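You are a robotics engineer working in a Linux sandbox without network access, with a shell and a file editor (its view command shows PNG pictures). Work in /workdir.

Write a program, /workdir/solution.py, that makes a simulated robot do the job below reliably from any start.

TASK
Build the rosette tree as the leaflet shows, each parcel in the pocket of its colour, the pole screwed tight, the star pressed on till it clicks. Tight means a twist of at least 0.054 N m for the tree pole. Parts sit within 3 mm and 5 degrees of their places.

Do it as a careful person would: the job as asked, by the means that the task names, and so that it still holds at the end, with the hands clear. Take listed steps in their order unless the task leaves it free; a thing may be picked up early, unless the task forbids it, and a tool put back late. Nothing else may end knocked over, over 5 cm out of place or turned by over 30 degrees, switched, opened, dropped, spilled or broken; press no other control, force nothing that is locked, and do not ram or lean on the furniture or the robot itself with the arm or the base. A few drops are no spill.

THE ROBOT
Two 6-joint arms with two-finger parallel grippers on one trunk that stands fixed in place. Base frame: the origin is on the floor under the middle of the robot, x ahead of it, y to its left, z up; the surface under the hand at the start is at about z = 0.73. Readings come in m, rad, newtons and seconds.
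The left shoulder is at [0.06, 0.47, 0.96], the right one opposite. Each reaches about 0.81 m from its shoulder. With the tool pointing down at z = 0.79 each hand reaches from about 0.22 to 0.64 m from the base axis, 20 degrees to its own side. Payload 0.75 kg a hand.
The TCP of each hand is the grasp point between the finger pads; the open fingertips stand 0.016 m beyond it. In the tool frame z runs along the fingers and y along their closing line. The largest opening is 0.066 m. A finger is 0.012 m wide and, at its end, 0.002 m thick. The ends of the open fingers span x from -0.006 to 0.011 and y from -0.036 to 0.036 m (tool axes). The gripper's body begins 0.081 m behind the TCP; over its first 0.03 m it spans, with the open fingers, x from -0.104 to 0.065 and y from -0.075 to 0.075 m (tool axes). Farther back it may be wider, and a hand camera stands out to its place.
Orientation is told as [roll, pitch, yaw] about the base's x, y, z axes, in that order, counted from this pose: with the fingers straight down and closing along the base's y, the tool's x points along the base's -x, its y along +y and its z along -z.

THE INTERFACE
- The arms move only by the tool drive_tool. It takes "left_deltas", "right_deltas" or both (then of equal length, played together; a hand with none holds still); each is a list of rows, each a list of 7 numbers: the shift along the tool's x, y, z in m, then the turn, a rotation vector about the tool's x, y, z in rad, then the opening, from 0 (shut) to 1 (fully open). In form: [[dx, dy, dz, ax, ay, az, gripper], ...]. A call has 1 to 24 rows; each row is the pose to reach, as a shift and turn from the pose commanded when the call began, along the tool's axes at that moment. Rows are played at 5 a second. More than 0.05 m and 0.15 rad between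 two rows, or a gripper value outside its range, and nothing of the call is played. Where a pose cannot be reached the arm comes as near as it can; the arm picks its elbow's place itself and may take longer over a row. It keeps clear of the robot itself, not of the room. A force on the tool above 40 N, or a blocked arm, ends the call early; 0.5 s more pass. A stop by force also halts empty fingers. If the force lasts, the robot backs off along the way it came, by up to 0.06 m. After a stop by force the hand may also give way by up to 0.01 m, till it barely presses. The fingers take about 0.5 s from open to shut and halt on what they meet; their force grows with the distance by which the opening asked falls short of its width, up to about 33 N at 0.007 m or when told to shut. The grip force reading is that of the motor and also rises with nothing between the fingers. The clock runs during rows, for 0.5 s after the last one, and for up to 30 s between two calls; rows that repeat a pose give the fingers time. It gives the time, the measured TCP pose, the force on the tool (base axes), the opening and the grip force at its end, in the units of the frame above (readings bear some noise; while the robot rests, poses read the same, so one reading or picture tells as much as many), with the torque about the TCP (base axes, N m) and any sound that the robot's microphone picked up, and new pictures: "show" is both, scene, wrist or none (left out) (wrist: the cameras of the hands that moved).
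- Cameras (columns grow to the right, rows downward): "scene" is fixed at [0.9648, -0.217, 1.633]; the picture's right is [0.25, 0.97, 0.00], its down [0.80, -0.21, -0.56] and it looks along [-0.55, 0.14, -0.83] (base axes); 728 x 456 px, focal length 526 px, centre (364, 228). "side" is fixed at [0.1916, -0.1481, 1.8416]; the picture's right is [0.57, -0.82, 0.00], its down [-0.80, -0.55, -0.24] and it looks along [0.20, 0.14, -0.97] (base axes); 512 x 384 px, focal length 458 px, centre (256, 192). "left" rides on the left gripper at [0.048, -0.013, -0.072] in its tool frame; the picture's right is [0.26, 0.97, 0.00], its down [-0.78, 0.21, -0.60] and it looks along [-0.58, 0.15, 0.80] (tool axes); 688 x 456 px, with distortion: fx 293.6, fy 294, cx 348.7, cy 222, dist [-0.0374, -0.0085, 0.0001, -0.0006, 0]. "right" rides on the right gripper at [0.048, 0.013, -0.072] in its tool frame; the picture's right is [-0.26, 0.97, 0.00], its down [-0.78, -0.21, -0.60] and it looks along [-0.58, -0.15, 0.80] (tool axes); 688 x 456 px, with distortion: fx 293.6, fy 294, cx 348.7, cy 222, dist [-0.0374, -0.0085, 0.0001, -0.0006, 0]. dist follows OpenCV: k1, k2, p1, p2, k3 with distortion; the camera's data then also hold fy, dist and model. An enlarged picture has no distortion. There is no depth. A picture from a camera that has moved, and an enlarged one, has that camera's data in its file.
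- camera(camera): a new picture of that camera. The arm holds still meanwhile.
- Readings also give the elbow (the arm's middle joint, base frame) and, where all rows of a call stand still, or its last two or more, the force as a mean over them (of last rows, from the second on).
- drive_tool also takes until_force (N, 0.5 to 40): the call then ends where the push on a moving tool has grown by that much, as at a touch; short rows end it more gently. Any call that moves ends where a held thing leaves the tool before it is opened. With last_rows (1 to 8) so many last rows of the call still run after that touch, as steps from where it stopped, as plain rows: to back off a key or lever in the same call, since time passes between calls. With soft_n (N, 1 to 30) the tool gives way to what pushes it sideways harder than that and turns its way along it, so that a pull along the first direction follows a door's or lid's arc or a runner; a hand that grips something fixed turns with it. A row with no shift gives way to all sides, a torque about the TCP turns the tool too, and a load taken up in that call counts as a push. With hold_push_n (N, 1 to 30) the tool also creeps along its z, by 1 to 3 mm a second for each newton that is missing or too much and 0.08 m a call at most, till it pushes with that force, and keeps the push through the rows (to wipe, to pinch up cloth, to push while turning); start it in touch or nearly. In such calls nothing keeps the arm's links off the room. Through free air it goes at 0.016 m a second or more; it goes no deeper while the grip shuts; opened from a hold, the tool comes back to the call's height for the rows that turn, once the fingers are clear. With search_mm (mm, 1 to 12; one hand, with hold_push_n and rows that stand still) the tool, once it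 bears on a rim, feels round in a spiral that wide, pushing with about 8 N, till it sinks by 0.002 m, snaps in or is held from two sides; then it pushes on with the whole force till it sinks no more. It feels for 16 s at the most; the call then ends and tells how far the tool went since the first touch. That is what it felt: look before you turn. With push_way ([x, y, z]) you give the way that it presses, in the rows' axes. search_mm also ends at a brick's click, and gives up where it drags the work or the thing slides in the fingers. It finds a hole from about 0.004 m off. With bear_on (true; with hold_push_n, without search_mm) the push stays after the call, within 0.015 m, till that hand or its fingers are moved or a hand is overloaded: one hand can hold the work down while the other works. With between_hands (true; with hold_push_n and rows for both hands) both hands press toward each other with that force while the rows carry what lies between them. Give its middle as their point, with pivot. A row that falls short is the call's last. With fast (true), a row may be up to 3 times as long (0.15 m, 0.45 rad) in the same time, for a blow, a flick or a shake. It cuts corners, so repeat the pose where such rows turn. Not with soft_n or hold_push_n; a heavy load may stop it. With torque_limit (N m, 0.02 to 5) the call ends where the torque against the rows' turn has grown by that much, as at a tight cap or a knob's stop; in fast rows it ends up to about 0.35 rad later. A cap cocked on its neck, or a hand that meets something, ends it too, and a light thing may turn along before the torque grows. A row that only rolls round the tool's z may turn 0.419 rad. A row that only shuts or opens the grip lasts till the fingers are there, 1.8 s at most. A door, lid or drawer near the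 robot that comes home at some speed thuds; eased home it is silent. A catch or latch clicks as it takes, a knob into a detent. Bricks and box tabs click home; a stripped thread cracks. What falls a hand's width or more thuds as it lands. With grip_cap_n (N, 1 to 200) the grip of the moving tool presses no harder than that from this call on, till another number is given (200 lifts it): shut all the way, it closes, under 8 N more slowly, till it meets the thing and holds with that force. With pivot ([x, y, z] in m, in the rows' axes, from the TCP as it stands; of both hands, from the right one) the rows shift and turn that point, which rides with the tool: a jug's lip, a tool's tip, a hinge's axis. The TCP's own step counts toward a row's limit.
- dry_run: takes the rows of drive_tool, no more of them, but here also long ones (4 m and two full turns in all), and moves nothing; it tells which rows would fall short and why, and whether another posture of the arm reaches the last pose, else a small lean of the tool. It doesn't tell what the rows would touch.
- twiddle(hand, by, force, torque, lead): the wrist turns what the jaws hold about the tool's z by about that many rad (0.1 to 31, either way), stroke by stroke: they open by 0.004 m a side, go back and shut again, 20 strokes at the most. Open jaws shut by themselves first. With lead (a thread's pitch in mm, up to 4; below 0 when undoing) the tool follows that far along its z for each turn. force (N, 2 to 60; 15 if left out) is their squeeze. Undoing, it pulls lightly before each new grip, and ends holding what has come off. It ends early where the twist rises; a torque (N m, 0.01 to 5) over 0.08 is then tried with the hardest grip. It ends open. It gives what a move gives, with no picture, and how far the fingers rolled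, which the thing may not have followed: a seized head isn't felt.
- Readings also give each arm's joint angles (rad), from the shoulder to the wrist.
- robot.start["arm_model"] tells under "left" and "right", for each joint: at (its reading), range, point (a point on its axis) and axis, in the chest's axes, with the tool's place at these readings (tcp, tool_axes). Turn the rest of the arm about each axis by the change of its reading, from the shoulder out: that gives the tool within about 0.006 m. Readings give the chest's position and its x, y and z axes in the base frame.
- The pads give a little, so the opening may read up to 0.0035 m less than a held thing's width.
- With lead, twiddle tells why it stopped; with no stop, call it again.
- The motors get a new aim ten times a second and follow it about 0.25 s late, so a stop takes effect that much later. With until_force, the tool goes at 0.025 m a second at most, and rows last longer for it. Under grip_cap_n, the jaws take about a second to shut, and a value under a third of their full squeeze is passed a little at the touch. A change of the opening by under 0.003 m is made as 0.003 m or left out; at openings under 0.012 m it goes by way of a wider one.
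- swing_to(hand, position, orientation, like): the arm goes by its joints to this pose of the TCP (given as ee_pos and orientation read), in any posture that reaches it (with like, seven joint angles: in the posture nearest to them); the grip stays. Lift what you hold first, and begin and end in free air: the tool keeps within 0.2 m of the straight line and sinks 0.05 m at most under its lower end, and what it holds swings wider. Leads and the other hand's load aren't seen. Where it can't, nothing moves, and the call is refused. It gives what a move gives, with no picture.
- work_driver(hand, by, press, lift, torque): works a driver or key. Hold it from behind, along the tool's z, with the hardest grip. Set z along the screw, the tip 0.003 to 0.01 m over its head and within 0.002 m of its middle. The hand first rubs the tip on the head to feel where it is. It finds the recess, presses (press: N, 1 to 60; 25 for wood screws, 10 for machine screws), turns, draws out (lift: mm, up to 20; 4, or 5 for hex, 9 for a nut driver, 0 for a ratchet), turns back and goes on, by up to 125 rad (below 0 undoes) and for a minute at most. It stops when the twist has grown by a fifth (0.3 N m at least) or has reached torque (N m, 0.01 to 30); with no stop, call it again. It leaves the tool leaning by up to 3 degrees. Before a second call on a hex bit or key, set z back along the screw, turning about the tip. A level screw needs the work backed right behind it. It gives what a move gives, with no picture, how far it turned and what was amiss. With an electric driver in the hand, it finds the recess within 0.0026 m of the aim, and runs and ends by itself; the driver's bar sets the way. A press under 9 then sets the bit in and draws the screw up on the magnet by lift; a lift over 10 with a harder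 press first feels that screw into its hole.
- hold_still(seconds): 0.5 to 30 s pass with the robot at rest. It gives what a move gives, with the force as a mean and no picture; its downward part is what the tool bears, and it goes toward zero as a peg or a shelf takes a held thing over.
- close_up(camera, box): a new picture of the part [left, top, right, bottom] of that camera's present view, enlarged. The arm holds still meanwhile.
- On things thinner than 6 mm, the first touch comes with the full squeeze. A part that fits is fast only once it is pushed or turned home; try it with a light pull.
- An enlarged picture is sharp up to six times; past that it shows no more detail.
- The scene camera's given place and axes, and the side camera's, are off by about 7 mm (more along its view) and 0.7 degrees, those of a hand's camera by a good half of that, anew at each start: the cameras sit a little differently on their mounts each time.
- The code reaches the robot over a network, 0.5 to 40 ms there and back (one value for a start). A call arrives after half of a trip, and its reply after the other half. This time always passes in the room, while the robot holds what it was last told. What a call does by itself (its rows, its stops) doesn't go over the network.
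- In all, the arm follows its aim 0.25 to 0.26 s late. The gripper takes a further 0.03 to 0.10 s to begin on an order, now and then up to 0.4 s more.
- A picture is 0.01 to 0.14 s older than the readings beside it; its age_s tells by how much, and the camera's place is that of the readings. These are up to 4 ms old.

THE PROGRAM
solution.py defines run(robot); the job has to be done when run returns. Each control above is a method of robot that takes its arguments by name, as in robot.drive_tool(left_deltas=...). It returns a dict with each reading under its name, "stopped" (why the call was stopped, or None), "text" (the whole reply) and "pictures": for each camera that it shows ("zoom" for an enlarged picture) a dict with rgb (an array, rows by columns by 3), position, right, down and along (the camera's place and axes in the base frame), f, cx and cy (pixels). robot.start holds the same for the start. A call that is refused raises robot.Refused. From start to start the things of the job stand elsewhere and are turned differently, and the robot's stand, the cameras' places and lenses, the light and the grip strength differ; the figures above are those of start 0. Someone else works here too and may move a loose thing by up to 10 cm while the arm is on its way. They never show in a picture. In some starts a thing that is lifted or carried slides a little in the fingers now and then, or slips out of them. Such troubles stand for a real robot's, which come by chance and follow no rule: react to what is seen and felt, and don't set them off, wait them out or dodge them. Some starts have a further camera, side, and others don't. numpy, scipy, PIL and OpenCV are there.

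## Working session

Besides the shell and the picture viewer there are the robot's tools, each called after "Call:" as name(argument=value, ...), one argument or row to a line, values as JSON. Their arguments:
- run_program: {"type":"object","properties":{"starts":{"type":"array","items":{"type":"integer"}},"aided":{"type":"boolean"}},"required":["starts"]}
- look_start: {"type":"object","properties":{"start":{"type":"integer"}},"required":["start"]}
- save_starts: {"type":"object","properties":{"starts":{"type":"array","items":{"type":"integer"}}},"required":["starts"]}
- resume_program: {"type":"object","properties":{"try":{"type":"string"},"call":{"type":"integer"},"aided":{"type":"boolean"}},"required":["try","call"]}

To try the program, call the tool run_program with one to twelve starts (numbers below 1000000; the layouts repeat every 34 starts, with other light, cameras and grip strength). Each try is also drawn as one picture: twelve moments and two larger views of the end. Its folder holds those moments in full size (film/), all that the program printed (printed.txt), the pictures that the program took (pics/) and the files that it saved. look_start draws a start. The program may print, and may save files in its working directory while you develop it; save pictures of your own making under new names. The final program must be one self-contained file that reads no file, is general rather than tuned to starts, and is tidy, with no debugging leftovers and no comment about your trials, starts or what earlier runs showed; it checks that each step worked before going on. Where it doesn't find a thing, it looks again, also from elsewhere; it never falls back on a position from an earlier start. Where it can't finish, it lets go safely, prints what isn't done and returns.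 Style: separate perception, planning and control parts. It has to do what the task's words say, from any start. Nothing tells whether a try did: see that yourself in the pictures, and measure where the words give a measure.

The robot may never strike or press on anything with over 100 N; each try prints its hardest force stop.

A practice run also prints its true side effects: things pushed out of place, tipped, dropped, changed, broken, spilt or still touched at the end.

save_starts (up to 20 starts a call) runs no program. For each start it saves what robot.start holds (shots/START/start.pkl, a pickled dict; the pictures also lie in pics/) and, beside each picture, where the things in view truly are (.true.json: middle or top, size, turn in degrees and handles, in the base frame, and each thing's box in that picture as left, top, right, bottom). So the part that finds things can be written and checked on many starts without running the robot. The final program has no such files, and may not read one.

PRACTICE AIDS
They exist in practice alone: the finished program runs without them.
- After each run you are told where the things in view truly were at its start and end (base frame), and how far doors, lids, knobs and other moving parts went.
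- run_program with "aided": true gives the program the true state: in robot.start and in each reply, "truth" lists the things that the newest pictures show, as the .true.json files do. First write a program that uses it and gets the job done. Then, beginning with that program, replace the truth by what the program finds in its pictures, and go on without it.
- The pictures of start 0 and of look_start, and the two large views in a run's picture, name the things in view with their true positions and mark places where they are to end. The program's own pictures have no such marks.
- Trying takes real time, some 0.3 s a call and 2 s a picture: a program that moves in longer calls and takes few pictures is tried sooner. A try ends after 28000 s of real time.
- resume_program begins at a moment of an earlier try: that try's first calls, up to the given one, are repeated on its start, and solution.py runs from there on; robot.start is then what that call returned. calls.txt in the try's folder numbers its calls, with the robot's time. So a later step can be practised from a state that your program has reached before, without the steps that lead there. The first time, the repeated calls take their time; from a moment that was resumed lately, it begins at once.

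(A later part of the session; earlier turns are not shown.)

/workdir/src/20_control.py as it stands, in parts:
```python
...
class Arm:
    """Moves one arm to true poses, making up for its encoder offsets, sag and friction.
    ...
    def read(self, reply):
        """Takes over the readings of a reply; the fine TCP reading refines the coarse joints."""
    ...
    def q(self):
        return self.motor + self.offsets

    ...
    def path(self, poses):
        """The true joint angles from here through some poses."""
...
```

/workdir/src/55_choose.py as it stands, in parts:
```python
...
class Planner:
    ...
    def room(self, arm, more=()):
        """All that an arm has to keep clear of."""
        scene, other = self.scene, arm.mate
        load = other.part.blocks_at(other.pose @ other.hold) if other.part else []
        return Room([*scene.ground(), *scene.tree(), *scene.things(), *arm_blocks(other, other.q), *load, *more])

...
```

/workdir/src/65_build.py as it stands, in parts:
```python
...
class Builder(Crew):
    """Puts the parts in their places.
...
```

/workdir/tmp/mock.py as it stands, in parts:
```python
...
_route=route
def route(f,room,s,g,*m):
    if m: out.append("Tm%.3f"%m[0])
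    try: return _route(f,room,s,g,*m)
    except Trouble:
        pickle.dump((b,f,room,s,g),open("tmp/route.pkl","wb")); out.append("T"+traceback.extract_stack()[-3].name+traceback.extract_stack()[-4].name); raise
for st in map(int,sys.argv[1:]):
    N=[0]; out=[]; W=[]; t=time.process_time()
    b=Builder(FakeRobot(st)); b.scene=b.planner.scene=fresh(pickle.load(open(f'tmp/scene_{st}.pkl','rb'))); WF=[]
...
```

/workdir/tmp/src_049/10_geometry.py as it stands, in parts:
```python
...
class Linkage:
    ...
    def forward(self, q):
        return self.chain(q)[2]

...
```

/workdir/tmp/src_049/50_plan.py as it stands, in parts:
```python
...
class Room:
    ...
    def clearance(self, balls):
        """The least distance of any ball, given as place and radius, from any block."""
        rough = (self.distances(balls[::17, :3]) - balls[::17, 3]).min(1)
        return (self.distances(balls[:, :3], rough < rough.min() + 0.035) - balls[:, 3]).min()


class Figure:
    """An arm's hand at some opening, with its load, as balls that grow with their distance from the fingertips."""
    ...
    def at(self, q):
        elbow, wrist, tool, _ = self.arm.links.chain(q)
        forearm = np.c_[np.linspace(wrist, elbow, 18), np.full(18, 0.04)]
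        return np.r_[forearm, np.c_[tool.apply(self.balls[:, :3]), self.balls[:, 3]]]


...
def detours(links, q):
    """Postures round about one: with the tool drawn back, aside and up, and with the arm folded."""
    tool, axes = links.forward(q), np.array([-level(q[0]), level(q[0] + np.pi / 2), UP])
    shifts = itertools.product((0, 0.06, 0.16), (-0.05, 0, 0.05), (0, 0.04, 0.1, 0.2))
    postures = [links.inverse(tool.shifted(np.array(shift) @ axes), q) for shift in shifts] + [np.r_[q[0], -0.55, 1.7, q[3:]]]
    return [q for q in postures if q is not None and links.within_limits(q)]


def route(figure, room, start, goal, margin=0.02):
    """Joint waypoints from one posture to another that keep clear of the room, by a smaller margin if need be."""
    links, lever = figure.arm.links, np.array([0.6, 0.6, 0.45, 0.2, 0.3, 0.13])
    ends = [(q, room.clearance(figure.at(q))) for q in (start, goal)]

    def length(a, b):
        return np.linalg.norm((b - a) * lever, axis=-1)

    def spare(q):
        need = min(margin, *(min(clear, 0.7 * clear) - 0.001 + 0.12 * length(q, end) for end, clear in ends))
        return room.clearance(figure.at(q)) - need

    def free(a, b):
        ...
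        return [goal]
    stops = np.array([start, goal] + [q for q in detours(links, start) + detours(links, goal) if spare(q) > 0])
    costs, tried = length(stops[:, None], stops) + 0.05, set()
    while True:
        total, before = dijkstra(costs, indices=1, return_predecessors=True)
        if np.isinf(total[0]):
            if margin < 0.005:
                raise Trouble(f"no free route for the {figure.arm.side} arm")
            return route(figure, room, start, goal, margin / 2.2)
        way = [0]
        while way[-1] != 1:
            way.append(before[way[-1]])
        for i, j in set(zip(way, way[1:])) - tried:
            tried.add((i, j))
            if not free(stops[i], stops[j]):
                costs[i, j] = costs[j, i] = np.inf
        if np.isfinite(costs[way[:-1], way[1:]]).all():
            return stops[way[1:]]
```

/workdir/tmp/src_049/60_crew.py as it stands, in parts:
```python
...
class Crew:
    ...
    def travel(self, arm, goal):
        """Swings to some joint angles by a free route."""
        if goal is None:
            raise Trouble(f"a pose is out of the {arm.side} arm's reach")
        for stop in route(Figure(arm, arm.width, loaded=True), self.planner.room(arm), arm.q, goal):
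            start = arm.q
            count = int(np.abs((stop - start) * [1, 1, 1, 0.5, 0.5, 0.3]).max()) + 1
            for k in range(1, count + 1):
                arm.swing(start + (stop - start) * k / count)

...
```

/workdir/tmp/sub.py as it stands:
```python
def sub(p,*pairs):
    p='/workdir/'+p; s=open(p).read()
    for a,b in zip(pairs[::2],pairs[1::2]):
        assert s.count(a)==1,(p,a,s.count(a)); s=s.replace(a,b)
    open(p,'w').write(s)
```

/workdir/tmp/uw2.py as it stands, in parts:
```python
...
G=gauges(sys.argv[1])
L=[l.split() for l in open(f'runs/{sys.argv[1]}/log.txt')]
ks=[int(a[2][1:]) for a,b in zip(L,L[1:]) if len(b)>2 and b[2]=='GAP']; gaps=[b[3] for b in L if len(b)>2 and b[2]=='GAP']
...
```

```bash
cd /workdir; cp -r src tmp/src_054; python3 - <<'E'
s=open('tmp/mock.py').read()
s=s.replace("for st in map(int,sys.argv[1:]):\n    N=[0];","""_tr=Builder.travel
def tr(b,arm,goal):
    q0=arm.q.copy(); path=[q0]; sw=Arm.swing
    def swing(a,q): path.append(np.array(q)); sw(a,q)
    Arm.swing=swing
    try: _tr(b,arm,goal)
    finally: Arm.swing=sw
    if arm.part:
        P=np.array([arm.links.forward(a+(c-a)*t).p for a,c in zip(path,path[1:]) for t in np.linspace(0,1,12)])
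        LP.append((arm.part.name,P,b.scene.mat))
Builder.travel=tr
for st in map(int,sys.argv[1:]):
    LP=[]; N=[0];""")
s+="""    x0=b.scene.mat[0][0]
    print('   mat',b.scene.mat.round(3).tolist(),'out:',[(n[:9],round(1e3*(P[0,0]-x0)),round(1e3*(P[:,0].min()-x0)),round(1e3*(P[-1,0]-x0)),'z%.2f'%P[P[:,0].argmin(),2]) for n,P,m in LP if P[:,0].min()<min(P[0,0],P[-1,0],x0+0.06)-0.005],'len %.1f'%sum(np.linalg.norm(np.diff(P,axis=0),axis=1).sum() for n,P,m in LP),'top %.2f'%max(P[:,2].max() for n,P,m in LP))
"""
open('tmp/mock.py','w').write(s)
E
(OMP_NUM_THREADS=1 python3 tmp/mock.py 0 1 2 3 4 5 6 7 > tmp/m1.txt 2>&1 &  OMP_NUM_THREADS=1 python3 tmp/mock.py 8 9 10 11 12 15 16 17 18 > tmp/m2.txt 2>&1; wait); cat tmp/m1.txt tmp/m2.txt | grep -v twin | cut -c1-420
```

```text
0 left 0 calls 960 cpu 56 sep 41 85 dist 15 41 foot [[55, 40, 20]] 
   mat [[0.298, -0.406], [0.846, 0.284]] out: [] len 8.4 top 1.14
1 left 0 calls 967 cpu 65 sep 41 86 dist 15 41 foot [[58, 40, 26]] redp:R7
   mat [[0.244, -0.45], [0.798, 0.242]] out: [] len 7.6 top 1.14
2 left 0 calls 1007 cpu 60 sep 42 86 dist 15 27 foot [[84, 40, 20]] blup:R10*
   mat [[0.296, -0.354], [0.846, 0.336]] out: [] len 8.4 top 1.14
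3 left 0 calls 969 cpu 56 sep 42 86 dist 15 27 foot [[85, 40, 20]] 
   mat [[0.294, -0.356], [0.848, 0.334]] out: [] len 8.2 top 1.14
4 left 0 calls 1042 cpu 62 sep 42 86 dist 20 41 foot [[71, 40, 26]] brot:L4* giar:L5* redb:L4*
   mat [[0.244, -0.502], [0.796, 0.186]] out: [('gold star', 38, 13, 221, 'z0.85')] len 8.6 top 1.14
5 left 0 calls 1031 cpu 91 sep 56 86 dist 15 41 foot [[84, 40, 20]] redb:R10* redp:R9*
   mat [[0.244, -0.412], [0.802, 0.279]] out: [('gold star', 28, -8, 220, 'z0.86')] len 8.6 top 1.14
6 left 0 calls 1020 cpu 59 sep 43 57 dist 20 41 foot [[57, 40, 33]] redb:R7* Tm0.009 giar:L4* litr:L4*
   mat [[0.302, -0.496], [0.85, 0.192]] out: [('little cr', 28, -8, 225, 'z0.87')] len 8.6 top 1.11
7 left 0 calls 973 cpu 42 sep 29 57 dist 20 40 foot [[57, 40, 40]] brot:R5 giar:L5* redb:L4*
   mat [[0.298, -0.552], [0.85, 0.135]] out: [] len 8.0 top 1.08
8 left 0 calls 1000 cpu 77 sep 42 86 dist 15 27 foot [[84, 40, 20]] blup:R39*
   mat [[0.296, -0.354], [0.844, 0.336]] out: [] len 8.8 top 1.14
9 left 0 calls 964 cpu 59 sep 56 86 dist 15 41 foot [[85, 40, 20]] 
   mat [[0.252, -0.402], [0.81, 0.289]] out: [] len 7.9 top 1.08
10 left 0 calls 997 cpu 68 sep 56 86 dist 15 41 foot [[71, 40, 20]] gols:R10*
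   mat [[0.246, -0.402], [0.798, 0.288]] out: [('red bead', 40, 15, 223, 'z0.92'), ('gold star', 57, 29, 218, 'z0.86')] len 8.1 top 1.08
11 left 0 calls 973 cpu 56 sep 42 86 dist 15 27 foot [[85, 40, 20]] 
   mat [[0.294, -0.356], [0.85, 0.334]] out: [('gold star', 41, 6, 218, 'z0.82')] len 7.7 top 1.14
12 left 0 calls 1005 cpu 69 sep 42 86 dist 15 41 foot [[43, 40, 26]] redb:R8* brot:L5 giar:L5 redb:L4*
   mat [[0.296, -0.456], [0.854, 0.234]] out: [] len 8.6 top 1.14
15 left 0 calls 953 cpu 60 sep 41 86 dist 15 41 foot [[57, 40, 20]] 
   mat [[0.292, -0.406], [0.85, 0.284]] out: [] len 7.7 top 1.14
16 left 0 calls 958 cpu 70 sep 56 86 dist 15 41 foot [[85, 40, 20]] 
   mat [[0.252, -0.406], [0.802, 0.286]] out: [] len 8.0 top 1.14
17 left 0 calls 1001 cpu 64 sep 41 86 dist 15 41 foot [[43, 40, 26]] redb:R6* giar:L5 redb:L4* gols:R7
   mat [[0.292, -0.46], [0.854, 0.231]] out: [] len 8.4 top 1.08
18 left 0 calls 989 cpu 52 sep 42 72 dist 20 33 foot [[84, 40, 20]] redp:L9
   mat [[0.336, -0.311], [0.86, 0.381]] out: [] len 7.9 top 1.14
```

```bash
cd /workdir; for f in runs/0[2-5]*/log.txt; do grep -H "TROUBLE" $f | grep -E "not in the hand|tipped in the hand|sit well" | head -3 | sed -E 's#runs/##; s#/log.txt##; s/ [0-9]+s TROUBLE//' ; done | cut -c1-120; ls -d runs/0[2-5]*/ | wc -l; ls -d runs/0[34]*/ | tr '\n' ' '
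```

```text
040_start1:#503 the wooden pole does not sit well in the hand
040_start1:#506 the wooden pole does not sit well in the hand
041_start11:#244 the blue parcel does not sit well in the hand
041_start11:#247 the blue parcel does not sit well in the hand
041_start3:#652 the giant green rosette does not sit well in the hand
041_start3:#658 the giant green rosette does not sit well in the hand
041_start3:#1460 the red bead does not sit well in the hand
041_start4:#1084 the red bead does not sit well in the hand
042_start5:#112 the red bead is not in the hand
042_start7:#897 the large green rosette does not sit well in the hand
042_start7:#914 the large green rosette does not sit well in the hand
042_start7:#1107 the medium cream rosette has tipped in the hand
042_start9:#1033 the huge cream rosette has tipped in the hand
042_start9:#1049 the huge cream rosette has tipped in the hand
043_start1:#273 the wooden pole does not sit well in the hand
043_start1:#307 the wooden pole does not sit well in the hand
043_start1:#459 the wooden pole does not sit well in the hand
043_start4:#1071 the small green rosette does not sit well in the hand
043_start4:#1080 the small green rosette has tipped in the hand
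043_start4:#1125 the small green rosette does not sit well in the hand
043_start5:#388 the wooden pole does not sit well in the hand
043_start5:#1102 the small green rosette has tipped in the hand
043_start6:#638 the giant green rosette does not sit well in the hand
043_start6:#648 the giant green rosette does not sit well in the hand
043_start6:#662 the giant green rosette does not sit well in the hand
043_start7:#582 the giant green rosette has tipped in the hand
048_start1:#155 the red parcel is not in the hand
048_start1:#1684 the large green rosette has tipped in the hand
048_start1:#1715 the large green rosette does not sit well in the hand
048_start10:#1435 the gold star does not sit well in the hand
048_start12:#682 the giant green rosette does not sit well in the hand
048_start36:#188 the red parcel does not sit well in the hand
048_start39:#283 the red parcel does not sit well in the hand
048_start39:#353 the wooden pole does not sit well in the hand
048_start52:#1010 the huge cream rosette does not sit well in the hand
048_start52:#1040 the huge cream rosette does not sit well in the hand
048_start52:#1076 the huge cream rosette does not sit well in the hand
048_start6:#338 the wooden pole does not sit well in the hand
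048_start6:#1422 the tiny green rosette does not sit well in the hand
049_start1:#282 the wooden pole does not sit well in the hand
049_start12:#323 the wooden pole does not sit well in the hand
054_start6:#626 the giant green rosette is not in the hand
054_start6:#1585 the gold star is not in the hand
84
runs/030_start0/ runs/030_start15/ runs/030_start16/ runs/030_start17/ runs/030_start18/ runs/030_start2/ runs/030_start3/ runs/030_start7/ runs/031_start3/ runs/032_start0/ runs/033_start0/ runs/034_start0/ runs/035_start0/ runs/036_start0/ runs/037_start0/ runs/038_start0/ runs/039_start0/ runs/040_start1/ runs/040_start4/ runs/040_start5/ runs/040_start6/ runs/041_start1/ runs/041_start10/ runs/041_start11/ runs/041_start12/ runs/041_start2/ runs/041_start3/ runs/041_start4/ runs/041_start5/ runs/041_start6/ runs/041_start7/ runs/041_start8/ runs/041_start9/ runs/042_start1/ runs/042_start18/ runs/042_start2/ runs/042_start4/ runs/042_start5/ runs/042_start6/ runs/042_start7/ runs/042_start9/ runs/043_start1/ runs/043_start4/ runs/043_start5/ runs/043_start6/ runs/043_start7/ runs/043_start9/ runs/044_start6/ runs/045_start0/ runs/046_start6/ runs/047_start5/ runs/048_start1/ runs/048_start10/ runs/048_start11/ runs/048_start12/ runs/048_start13/ runs/048_start14/ runs/048_start36/ runs/048_start39/ runs/048_start52/ runs/048_start6/ runs/049_start1/ runs/049_start12/ runs/049_start14/ runs/049_start52/ 
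```

```bash
cd /workdir; cat src/45_finder.py src/47_gauge.py
```

```text
# =============================================================================================
# Perception: finding things
# =============================================================================================

def find_leaflet(points):
    """The pose of the middle of the leaflet's foot, from the many features on its sloping face."""
    points = points[(points[:, 2] > MAT + 0.05) & (points[:, 0] > 0.5) & (points[:, 0] < 0.95)]
    if len(points) < 30:
        raise Trouble("the leaflet is not in sight")
    trios = points[np.random.default_rng(0).integers(len(points), size=(200, 3))]
    normals = unit(np.cross(trios[:, 1] - trios[:, 0], trios[:, 2] - trios[:, 0]) + 1e-12)
    near = np.abs(points @ normals.T - (trios[:, 0] * normals).sum(1)) < 0.003
    face = points[near[:, near.sum(0).argmax()]]
    middle = face.mean(0)
    behind = np.linalg.svd(face - middle, full_matrices=False)[2][2]
    behind *= -np.sign(behind[2])
    across = unit(np.cross(UP, behind))
    upward = np.cross(behind, across)
    middle += across * np.percentile((face - middle) @ across, [0.5, 99.5]).mean()
    return Pose(np.c_[behind, across, upward], middle - upward * (middle[2] - MAT) / upward[2])


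class Finder:
    """Finds things in a set of wide pictures: by colour on maps first, then by their edges."""

    ORDER = ["parcel", "rosette", "star", "trunk", "bead", "pole"]

    def __init__(self, scene, views, casts, screens):
        self.scene, self.layers, self.screens = scene, [], screens
        for view in views:
            logarithm = np.log(view.rgb[::4, ::4][clear_share(view)[::4, ::4] > 0] + 6.0) - casts[view.side]
            self.layers.append((view, clear_share(view, screens), casts[view.side] + np.percentile(logarithm.mean(1), 70)))
        self.lowest, self.low, self.high = (TopView(self.layers, height) for height in (0.737, 0.746, 0.758))
        self.open = (self.lowest.seen & self.high.seen).astype(np.uint8)

    def views_of(self, point, count=4):
        """The views that show a point best."""
        def merit(layer):
            view, clear, _ = layer
            return sample(clear, view.project(point)[None, None])[0, 0] / np.linalg.norm(point - view.pose.p)
        return [layer[0] for layer in sorted(self.layers, key=merit)[::-1][:count] if merit(layer) > 0]

    def strike_out(self, solid, pose, margin=3):
        """Keeps further finds away from the place of a known thing."""
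        outline = cv2.convexHull(TopView.cell(pose.apply(solid.quads.reshape(-1, 3)))[:, ::-1].astype(np.int32))
        cv2.fillConvexPoly(self.open, outline, 0)
        cv2.polylines(self.open, [outline], True, 0, 2 * margin)

    def peaks(self, score, least, count=12):
        """The highest scores, with their places, where nothing has been found yet."""
        score = np.where(self.open, score, 0)
        for _ in range(count):
            cell = np.unravel_index(score.argmax(), score.shape)
            if score[cell] < least:
                break
            yield score[cell], TopView.place(cell)
            cv2.circle(score, (int(cell[1]), int(cell[0])), 12, 0, -1)

    def find_mat(self):
        """The corners of the rectangle that holds most grey and least wood."""
        grey = 1 - 2 * np.clip(self.low.share("wood") + self.low.share("brown"), 0, 1)
        grey = np.where(self.low.seen & (self.low.light > -0.45), grey, 0)
        ends = [(200, 450), (300, 900)]
        for axis in (1, 0, 1):
            running = np.cumsum(np.take(grey, range(*ends[1 - axis]), 1 - axis).sum(1 - axis))
            last = (running - np.minimum.accumulate(running)).argmax()
            ends[axis] = running[:last].argmin(), last
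        return TopView.place(np.array(ends).T + 0.5)

    def find_base(self):
        """The base's pose, turned so that its pockets' colours are those of POCKETS."""
        shares = {colour: self.high.share(colour) for colour in ("brown", "red", "blue")}
        for _, xy in self.peaks(cv2.blur(np.maximum.reduce(list(shares.values())), (120, 120)), 0.4):
            guesses = [(Pose(R, np.r_[xy, height]), [0.006] * 3 + [0.02, 0.02, 0.3])
                       for R, height in turned_rests(rot_z(-np.pi / 4), MAT + BASE_HEIGHT, np.pi / 2)]
            fit = best_fit(BASE, self.views_of(guesses[0][0].p, 6), guesses, 0.01)
            if fit.support > 0.5:
                def agreement(pose):
                    return sum(mean_within(shares[colour], 8)[tuple(TopView.cell(pose.apply(place)))]
                               for colour, place in POCKETS)
                return max((fit.pose @ Pose(rot_z(a)) for a in (0, np.pi / 2)), key=agreement)
        raise Trouble("the base is not in sight")

    def likeness(self, part):
        """A map of how much each cell looks like the middle of a part, and the least that counts."""
        size = part.radius * 1000
        if part.kind == "rosette":
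            green = self.low.share("green")
            if part.colour == "green":
                return mean_within(green, size - 2, 14) - mean_within(green, size + 8, size + 2), 0.45
            spokes = [top.spokes(size - 4, 15) - top.spokes(size + 3, size - 3) / 2 for top in (self.low, self.lowest)]
            return np.maximum(*spokes) + self.high.holes() - mean_within(green, size), 0.35
        tint, inner, outer, least = {"parcel": (part.colour, 15, 22, 0.25), "star": ("gold", 7, 14, 0.3),
                                     "trunk": ("brown", 12, 28, 0.4), "bead": ("red", 11, 16, 0.2),
                                     "pole": ("wood", 13, 22, 0.3)}[part.kind]
        shares = [top.share(tint) for top in (self.low, self.lowest if part.kind == "bead" else self.high)]
        if part.kind == "parcel":
            shares = [cv2.morphologyEx(share, cv2.MORPH_CLOSE, np.ones((7, 7))) for share in shares]
        return np.maximum(*(mean_within(s, inner) - mean_within(s, outer + 6, outer) for s in shares)), least

    def has_size(self, rosette, xy):
        """Whether the rim of a rosette at some place fits this one best among those of its colour."""
        rivals = [part for part in self.scene.parts if (part.kind, part.colour) == (rosette.kind, rosette.colour)]
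        return rosette is max(rivals, key=lambda part: self.low.rim(xy, part.radius) + self.lowest.rim(xy, part.radius))

    def fit(self, part, guesses, reach):
        views = self.views_of(guesses[0][0].apply(part.solid.middle))
        return best_fit(part.solid, views, guesses, reach, self.screens)

    def fit_resting(self, part, xy):
        """Fits a part at a place as it usually lies, or as fallen over where that is clearly better."""
        fit = self.fit(part, list(self.scene.resting_poses(part, xy, part.rests)), 0.008)
        if part.falls and fit.support < part.sure + 0.1:
            fit = clearly_better(fit, self.fit(part, list(self.scene.resting_poses(part, xy, part.falls)), 0.008), 0.15)
        return fit

    def accept(self, part, fit):
        part.pose, part.spread = fit.pose, fit.spread
        self.strike_out(part.solid, part.pose)

    def seek(self, part):
        """Takes the first clear fit at a likely place, or else the best one that no close look has refuted."""
        doubtful = []
        for likeness, xy in self.peaks(*self.likeness(part)):
            if part.kind == "rosette" and not self.has_size(part, xy):
                continue
            fit = self.fit_resting(part, xy)
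            if fit.support > part.sure:
                return self.accept(part, fit)
            if fit.support > 0.55 * part.sure and all(np.linalg.norm(xy - place) > 0.015 for place in self.scene.refuted):
                doubtful.append((likeness * fit.support / (1 + 10 * max(0, self.scene.beyond_mat(xy)[0] - 0.1)), fit))
        if doubtful:
            self.accept(part, max(doubtful, key=lambda pair: pair[0])[1])

    def find_parts(self, parts):
        """Confirms the parts that have a pose, unless their place is out of sight, and seeks the others."""
        for part in self.scene.parts:
            if part.placed:
                self.strike_out(part.solid, part.pose)
            elif part in parts and part.pose and len(self.views_of(part.centre)) > 1:
                fit, part.pose = self.fit(part, [(part.pose, part.spread)], 0.004), None
                if fit.support > 0.8 * part.sure:
                    self.accept(part, fit)
        for kind in self.ORDER:
            for part in parts:
                if part.kind == kind and not part.pose:
                    self.seek(part)
            self.strike_out(BASE, self.scene.base, 10)
        if self.scene.pole in parts and self.scene.pole.pose:
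            self.scene.cup = Pose(None, np.r_[self.scene.pole.centre[:2], self.scene.mat_top + 0.032])

    def find_posts(self):
        """The poses of small wooden pegs that stand on the mat."""
        wood, posts = self.low.share("wood"), []
        for _, xy in self.peaks(mean_within(wood, 4) - 2 * mean_within(wood, 12, 7), 0.15):
            guess = Pose(None, np.r_[xy, self.scene.mat_top + 0.009])
            fit = best_fit(POST, self.views_of(guess.p), [(guess, [0.005] * 3 + [0.004] * 3)], 0.006, self.screens)
            posts += [fit.pose] * int(fit.support > 0.6)
        return posts
# =============================================================================================
# Perception: measuring things from close by
# =============================================================================================

def sight_axes(view, point):
    """The line of sight to a point, and the level and the rising direction square to it."""
    ray = unit(point - view.pose.p)
    side = unit(np.cross(UP, ray))
    return np.array([ray, side, np.cross(ray, side)])


def gauge(solid, views, pose, spread, reach, screens=()):
    """Fits a solid to close views, seeking it across the first line of sight and then along it."""
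    ray, side, rise = sight_axes(views[0], pose.apply(solid.middle))
    steep = ray[2] < -0.35
    axes = np.array([side, np.cross(side, UP) if steep else rise])
    fits = [Fit(solid, views, pose, spread, screens=screens).refine()]
    for radii in ([reach], [0.003], [reach, 0.004]):
        fit = Fit(solid, views[:1], pose, spread, screens=screens)
        for radius in radii:
            fit.search(radius, radius / 8, axes).refine()
        if len(views) > 1:
            fit = Fit(solid, views, fit.pose, spread, screens=screens).search(0.006, 0.0007, np.array([ray, side])).refine()
        fits.append(fit)
    return max(fits, key=lambda fit: fit.support - 0.15 * (pose.gap(fit.pose)[0] / reach) ** 2)


def gauge_lying(part, views, rivals, reach, screens):
    """Fits a part where it is believed to lie, and tries some rival poses if that is not convincing."""
    fit = gauge(part.solid, views, part.pose, part.spread, reach, screens)
    if fit.support > part.sure + 0.2:
        return fit
    rival = best_fit(part.solid, views, rivals, 1.4 * reach, screens)
    return clearly_better(fit, gauge(part.solid, views, rival.pose, rival.spread, 0.004, screens), 0.06)


def bearings(view, solid, pose, least, screens):
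    """How a view has to be moved to agree with a solid whose pose is taken as known."""
    fit = gauge(solid, [view], pose, [0.004] * 3 + [0.012] * 3, 0.014, screens)
    if fit.support < least:
        raise Trouble("the watching hand does not find its bearings")
    return pose @ fit.pose.inverse()


def anchored_on_base(view, scene, screens=()):
    """A view corrected by the base, so that views from far apart agree."""
    return view.moved(bearings(view, BASE, scene.base, 0.5, [*scene.others(), *screens]))


def meeting(fits, pose, point):
    """From fits to one view each, how far a solid's point is from where the lines of sight meet, and how each one misses."""
    guess = pose.apply(point)
    shifts = [fit.pose.apply(point) - guess for fit in fits]
    across = [axes[1:].T @ axes[1:] for axes in (sight_axes(fit.views[0], fit.pose.apply(point)) for fit in fits)]
    weights = [fit.support ** 2 * plane for fit, plane in zip(fits, across)]
    met = np.linalg.solve(sum(weights) + 0.005 * np.eye(3), sum(weight @ shift for weight, shift in zip(weights, shifts)))
    return met, [plane @ (met - shift) for plane, shift in zip(across, shifts)]


def gauge_crosswise(solid, views, pose, spread, reach, screens):
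    """Fits a solid to each view alone, lets the lines of sight to it meet, and then fits it to all."""
    shift, misses = meeting([gauge(solid, [view], pose, spread, reach, screens) for view in views], pose, solid.middle)
    views = [view.moved(Pose(None, np.clip(miss, -0.0015, 0.0015))) for view, miss in zip(views, misses)]
    return Fit(solid, views, pose.shifted(shift), spread, screens=screens).refine()


def gauge_pivoting(attempt, pose, tool, shifts, free=True):
    """Fits a thing between the fingers, `free` to have tipped; `attempt` makes a fit from a pose and its spread."""
    closing, pads = tool.R[:, 1], tool.apply(PADS)
    spread = np.zeros((6, 6))
    spread[:3, :3], spread[3:, 3:] = shifts, free * (0.1 ** 2 * np.outer(closing, closing) + 0.03 ** 2 * np.eye(3))
    fit = attempt(pose, spread + 1e-8 * np.eye(6))
    if fit.support > 0.7 or not free:
        return fit
    rivals = [attempt(pose.turned(rot_exp(angle * closing), pads), fit.spread) for angle in (-0.6, -0.4, -0.2, -0.1, 0.1, 0.2, 0.4, 0.6)]
    return clearly_better(fit, max(rivals, key=lambda rival: rival.support), 0.12)


def gauge_held(part, view, pose, screens):
    """Fits a part in the hand whose camera took the view. It may have slid, but hardly come nearer."""
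    ray, side, _ = sight_axes(view, view.tool.p)
    shifts = 0.003 ** 2 * np.outer(UP, UP) + 0.0007 ** 2 * (np.eye(3) - np.outer(ray, ray))

    def attempt(start, spread):
        fit = Fit(part.gripped(view.width), [view], start, spread, screens=screens)
        return fit.search(0.005, 0.0006, np.array([side, UP])).refine()
    return gauge_pivoting(attempt, pose, view.tool, shifts, part.shows_tilt)


def gauge_rim(rosette, view, pose, tool, width, screens):
    """Fits a rosette in the other hand to one view, however it is turned, tipped and squashed."""
    closing, axes, spread = tool.R[:, 1], sight_axes(view, pose.p), [0.005] * 3 + [0.04] * 3
    solids = [rosette.gripped(width, k / 8) for k in range(8)]

    def attempt(angle):
        start, turns = pose.turned(rot_exp(angle * closing), tool.apply(PADS)), np.outer(np.arange(-2, 3) * 0.04, closing)
        fits = [Fit(solid, [view], start.shifted(depth * axes[0]), spread, 0.002, screens).search(0.009, 0.0015, axes[1:], turns)
                for solid in solids for depth in (-0.005, 0, 0.005)]
        return best_refined(fits, 6)
    fit = attempt(0)
    if fit.support < 0.65:
        fit = clearly_better(fit, max(map(attempt, (-0.4, -0.2, 0.2, 0.4)), key=lambda rival: rival.support), 0.08)
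    fits = [Fit(fit.solid.squashed(factor), [view], fit.pose, spread, screens=screens) for factor in np.linspace(0.94, 1.06, 5)]
    return max((fit.refine((0.003, 0.002)).refine() for fit in fits), key=lambda fit: fit.support)


def gauge_shown(part, views, pose, hand, width, screens):
    """The pose of a part in the other hand, which hides some of it wherever the two are, and the support for it."""
    def attempt(start, spread):
        whole = part.solid.joined((shape, start.inverse() @ place) for shape, place in hand)
        return gauge_crosswise(whole, views, start, spread, 0.008, screens)

    tool = hand[0][1]
    if part.kind != "rosette":
        tilted = gauge_pivoting(attempt, pose, tool, 0.004 ** 2 * np.eye(3)).pose
        fit = attempt(pose.turned(tilted.R @ pose.R.T, tool.apply(PADS)), [0.004] * 3 + [0.003] * 3)
        return fit.pose, fit.support
    fits = [gauge_rim(part, view, pose, tool, width, [*screens, *hand]) for view in views]
    turn = np.mean([rot_log(fit.pose.R @ pose.R.T) for fit in fits], axis=0)
    shift, _ = meeting(fits, pose, part.tip)
    return pose.turned(rot_exp(turn), pose.apply(part.tip)).shifted(shift), min(fit.support for fit in fits)


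def gauge_gap(view, base, screens):
    """How high the pole's foot stands over the base: the uppermost edge that crosses the pole's front."""
    _, side, _ = sight_axes(view, base.p)
    angles = np.linspace(-0.9, 0.9, 25)[:, None]
    arc = base.p + 0.005 * (np.cos(angles) * np.cross(UP, side) + np.sin(angles) * side)
    arc = arc[in_sight(view, arc - 0.001 * UP, screens)]
    if len(arc) < 5:
        raise Trouble("the pole's foot is hidden")
    heights = np.arange(-0.001, 0.009, 0.0001)
    colours = np.log(sample(view.blurred(1), view.project(arc + heights[:, None, None] * base.R[:, 2])) + 6).mean(1)
    edges = np.linalg.norm(colours[4:] - colours[:-4], axis=1)
    return heights[2:-2][edges > 0.12].max(initial=0.0) - 0.0002
```

```bash
cd /workdir; cat > tmp/e.py <<'E'
exec(open('tmp/sub.py').read())
sub('src/50_plan.py',
'''    """Postures round about one: with the tool drawn back, aside and up, and with the arm folded."""''',
'''    """Postures round about one: with the tool drawn back or put forth, aside and up, and with the arm folded."""''',
'''itertools.product((0, 0.06, 0.16), (-0.05, 0, 0.05)''','''itertools.product((-0.06, 0, 0.06, 0.16), (-0.05, 0, 0.05)''',
'''def route(figure, room, start, goal, margin=0.02):
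    """Joint waypoints from one posture to another that keep clear of the room, by a smaller margin if need be."""
    links, lever = figure.arm.links, np.array([0.6, 0.6, 0.45, 0.2, 0.3, 0.13])
    ends = [(q, room.clearance(figure.at(q))) for q in (start, goal)]
''','''def route(figure, room, start, goal, brink=-np.inf, margin=0.02):
    """Joint waypoints from one posture to another that keep clear of the room, by a smaller margin if need be.

    Where it can be done, the tool stays beyond x = `brink`, or makes for there.
    """
    links, lever = figure.arm.links, np.array([0.6, 0.6, 0.45, 0.2, 0.3, 0.13])
    ends = [(q, room.clearance(figure.at(q)), links.forward(q).p[0]) for q in (start, goal)]
''',
'''for end, clear in ends))
        return room.clearance(figure.at(q)) - need
''','''for end, clear, _ in ends))
        nearest = min(brink, *(ahead - 0.01 + 0.15 * length(q, end) for end, _, ahead in ends))
        return min(room.clearance(figure.at(q)) - need, links.forward(q).p[0] - nearest)
''',
'''            return route(figure, room, start, goal, margin / 2.2)
''','''            return route(figure, room, start, goal, margin=margin if np.isfinite(brink) else margin / 2.2)
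''')
sub('src/60_crew.py',
'''        """Swings to some joint angles by a free route."""''','''        """Swings to some joint angles by a free route; a load is kept well over the table."""''',
'''        for stop in route(Figure(arm, arm.width, loaded=True), self.planner.room(arm), arm.q, goal):''',
'''        brink = self.scene.mat[0, 0] + 0.08 if arm.part else -np.inf
        for stop in route(Figure(arm, arm.width, loaded=True), self.planner.room(arm), arm.q, goal, brink):''')
s=open('tmp/mock.py').read()
s=s.replace('''def route(f,room,s,g,*m):
    if m: out.append("Tm%.3f"%m[0])
    try: return _route(f,room,s,g,*m)''','''def route(f,room,s,g,*m,**k):
    if k: out.append("Tm%.3f"%k['margin'])
    try: return _route(f,room,s,g,*m,**k)''')
s=s.replace("'top %.2f'%","'edge %.2f'%sum((np.linalg.norm(np.diff(P,axis=0),axis=1)*(P[1:,0]<x0+0.05)).sum() for n,P,m in LP),'top %.2f'%")
open('tmp/mock.py','w').write(s)
E
python3 tmp/e.py; (OMP_NUM_THREADS=1 python3 tmp/mock.py 0 1 2 3 4 5 6 7 > tmp/m1.txt 2>&1 &  OMP_NUM_THREADS=1 python3 tmp/mock.py 8 9 10 11 12 15 16 17 18 > tmp/m2.txt 2>&1; wait); cat tmp/m1.txt tmp/m2.txt | grep -v twin | sed -E 's/ sep .*\]\] / /; s/mat \[\[.*\]\] out/out/' | paste - - | cut -c1-300
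```

```text
0 left 0 calls 960 cpu 54 	   out: [] len 8.4 edge 0.08 top 1.14
1 left 0 calls 968 cpu 64 redp:R7	   out: [] len 7.5 edge 0.09 top 1.14
2 left 0 calls 1007 cpu 61 blup:R10*	   out: [] len 8.4 edge 0.09 top 1.14
3 left 0 calls 968 cpu 57 	   out: [] len 8.2 edge 0.14 top 1.14
4 left 0 calls 1043 cpu 60 brot:L4* giar:L5* redb:L4*	   out: [] len 8.4 edge 0.11 top 1.14
5 left 0 calls 1030 cpu 85 redb:R10* redp:R9*	   out: [] len 8.6 edge 0.16 top 1.14
6 left 0 calls 1022 cpu 54 redb:R7* Tm0.020 Tm0.009 giar:L4* litr:L4*	   out: [] len 8.6 edge 0.21 top 1.11
7 left 0 calls 973 cpu 41 brot:R5 giar:L5* redb:L4*	   out: [] len 8.2 edge 0.17 top 1.17
8 left 0 calls 1002 cpu 73 blup:R39*	   out: [] len 8.8 edge 0.14 top 1.14
9 left 0 calls 963 cpu 60 	   out: [] len 7.9 edge 0.07 top 1.08
10 left 0 calls 997 cpu 71 gols:R10*	   out: [] len 8.3 edge 0.13 top 1.09
11 left 0 calls 972 cpu 57 	   out: [] len 7.7 edge 0.06 top 1.14
12 left 0 calls 1005 cpu 65 redb:R8* brot:L5 giar:L5 redb:L4*	   out: [] len 8.8 edge 0.18 top 1.14
15 left 0 calls 954 cpu 56 	   out: [] len 7.7 edge 0.06 top 1.14
16 left 0 calls 957 cpu 65 	   out: [] len 8.0 edge 0.08 top 1.14
17 left 0 calls 999 cpu 64 redb:R6* giar:L5 redb:L4* gols:R7	   out: [] len 8.3 edge 0.08 top 1.08
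18 left 0 calls 988 cpu 59 redp:L9	   out: [] len 7.9 edge 0.12 top 1.14
```

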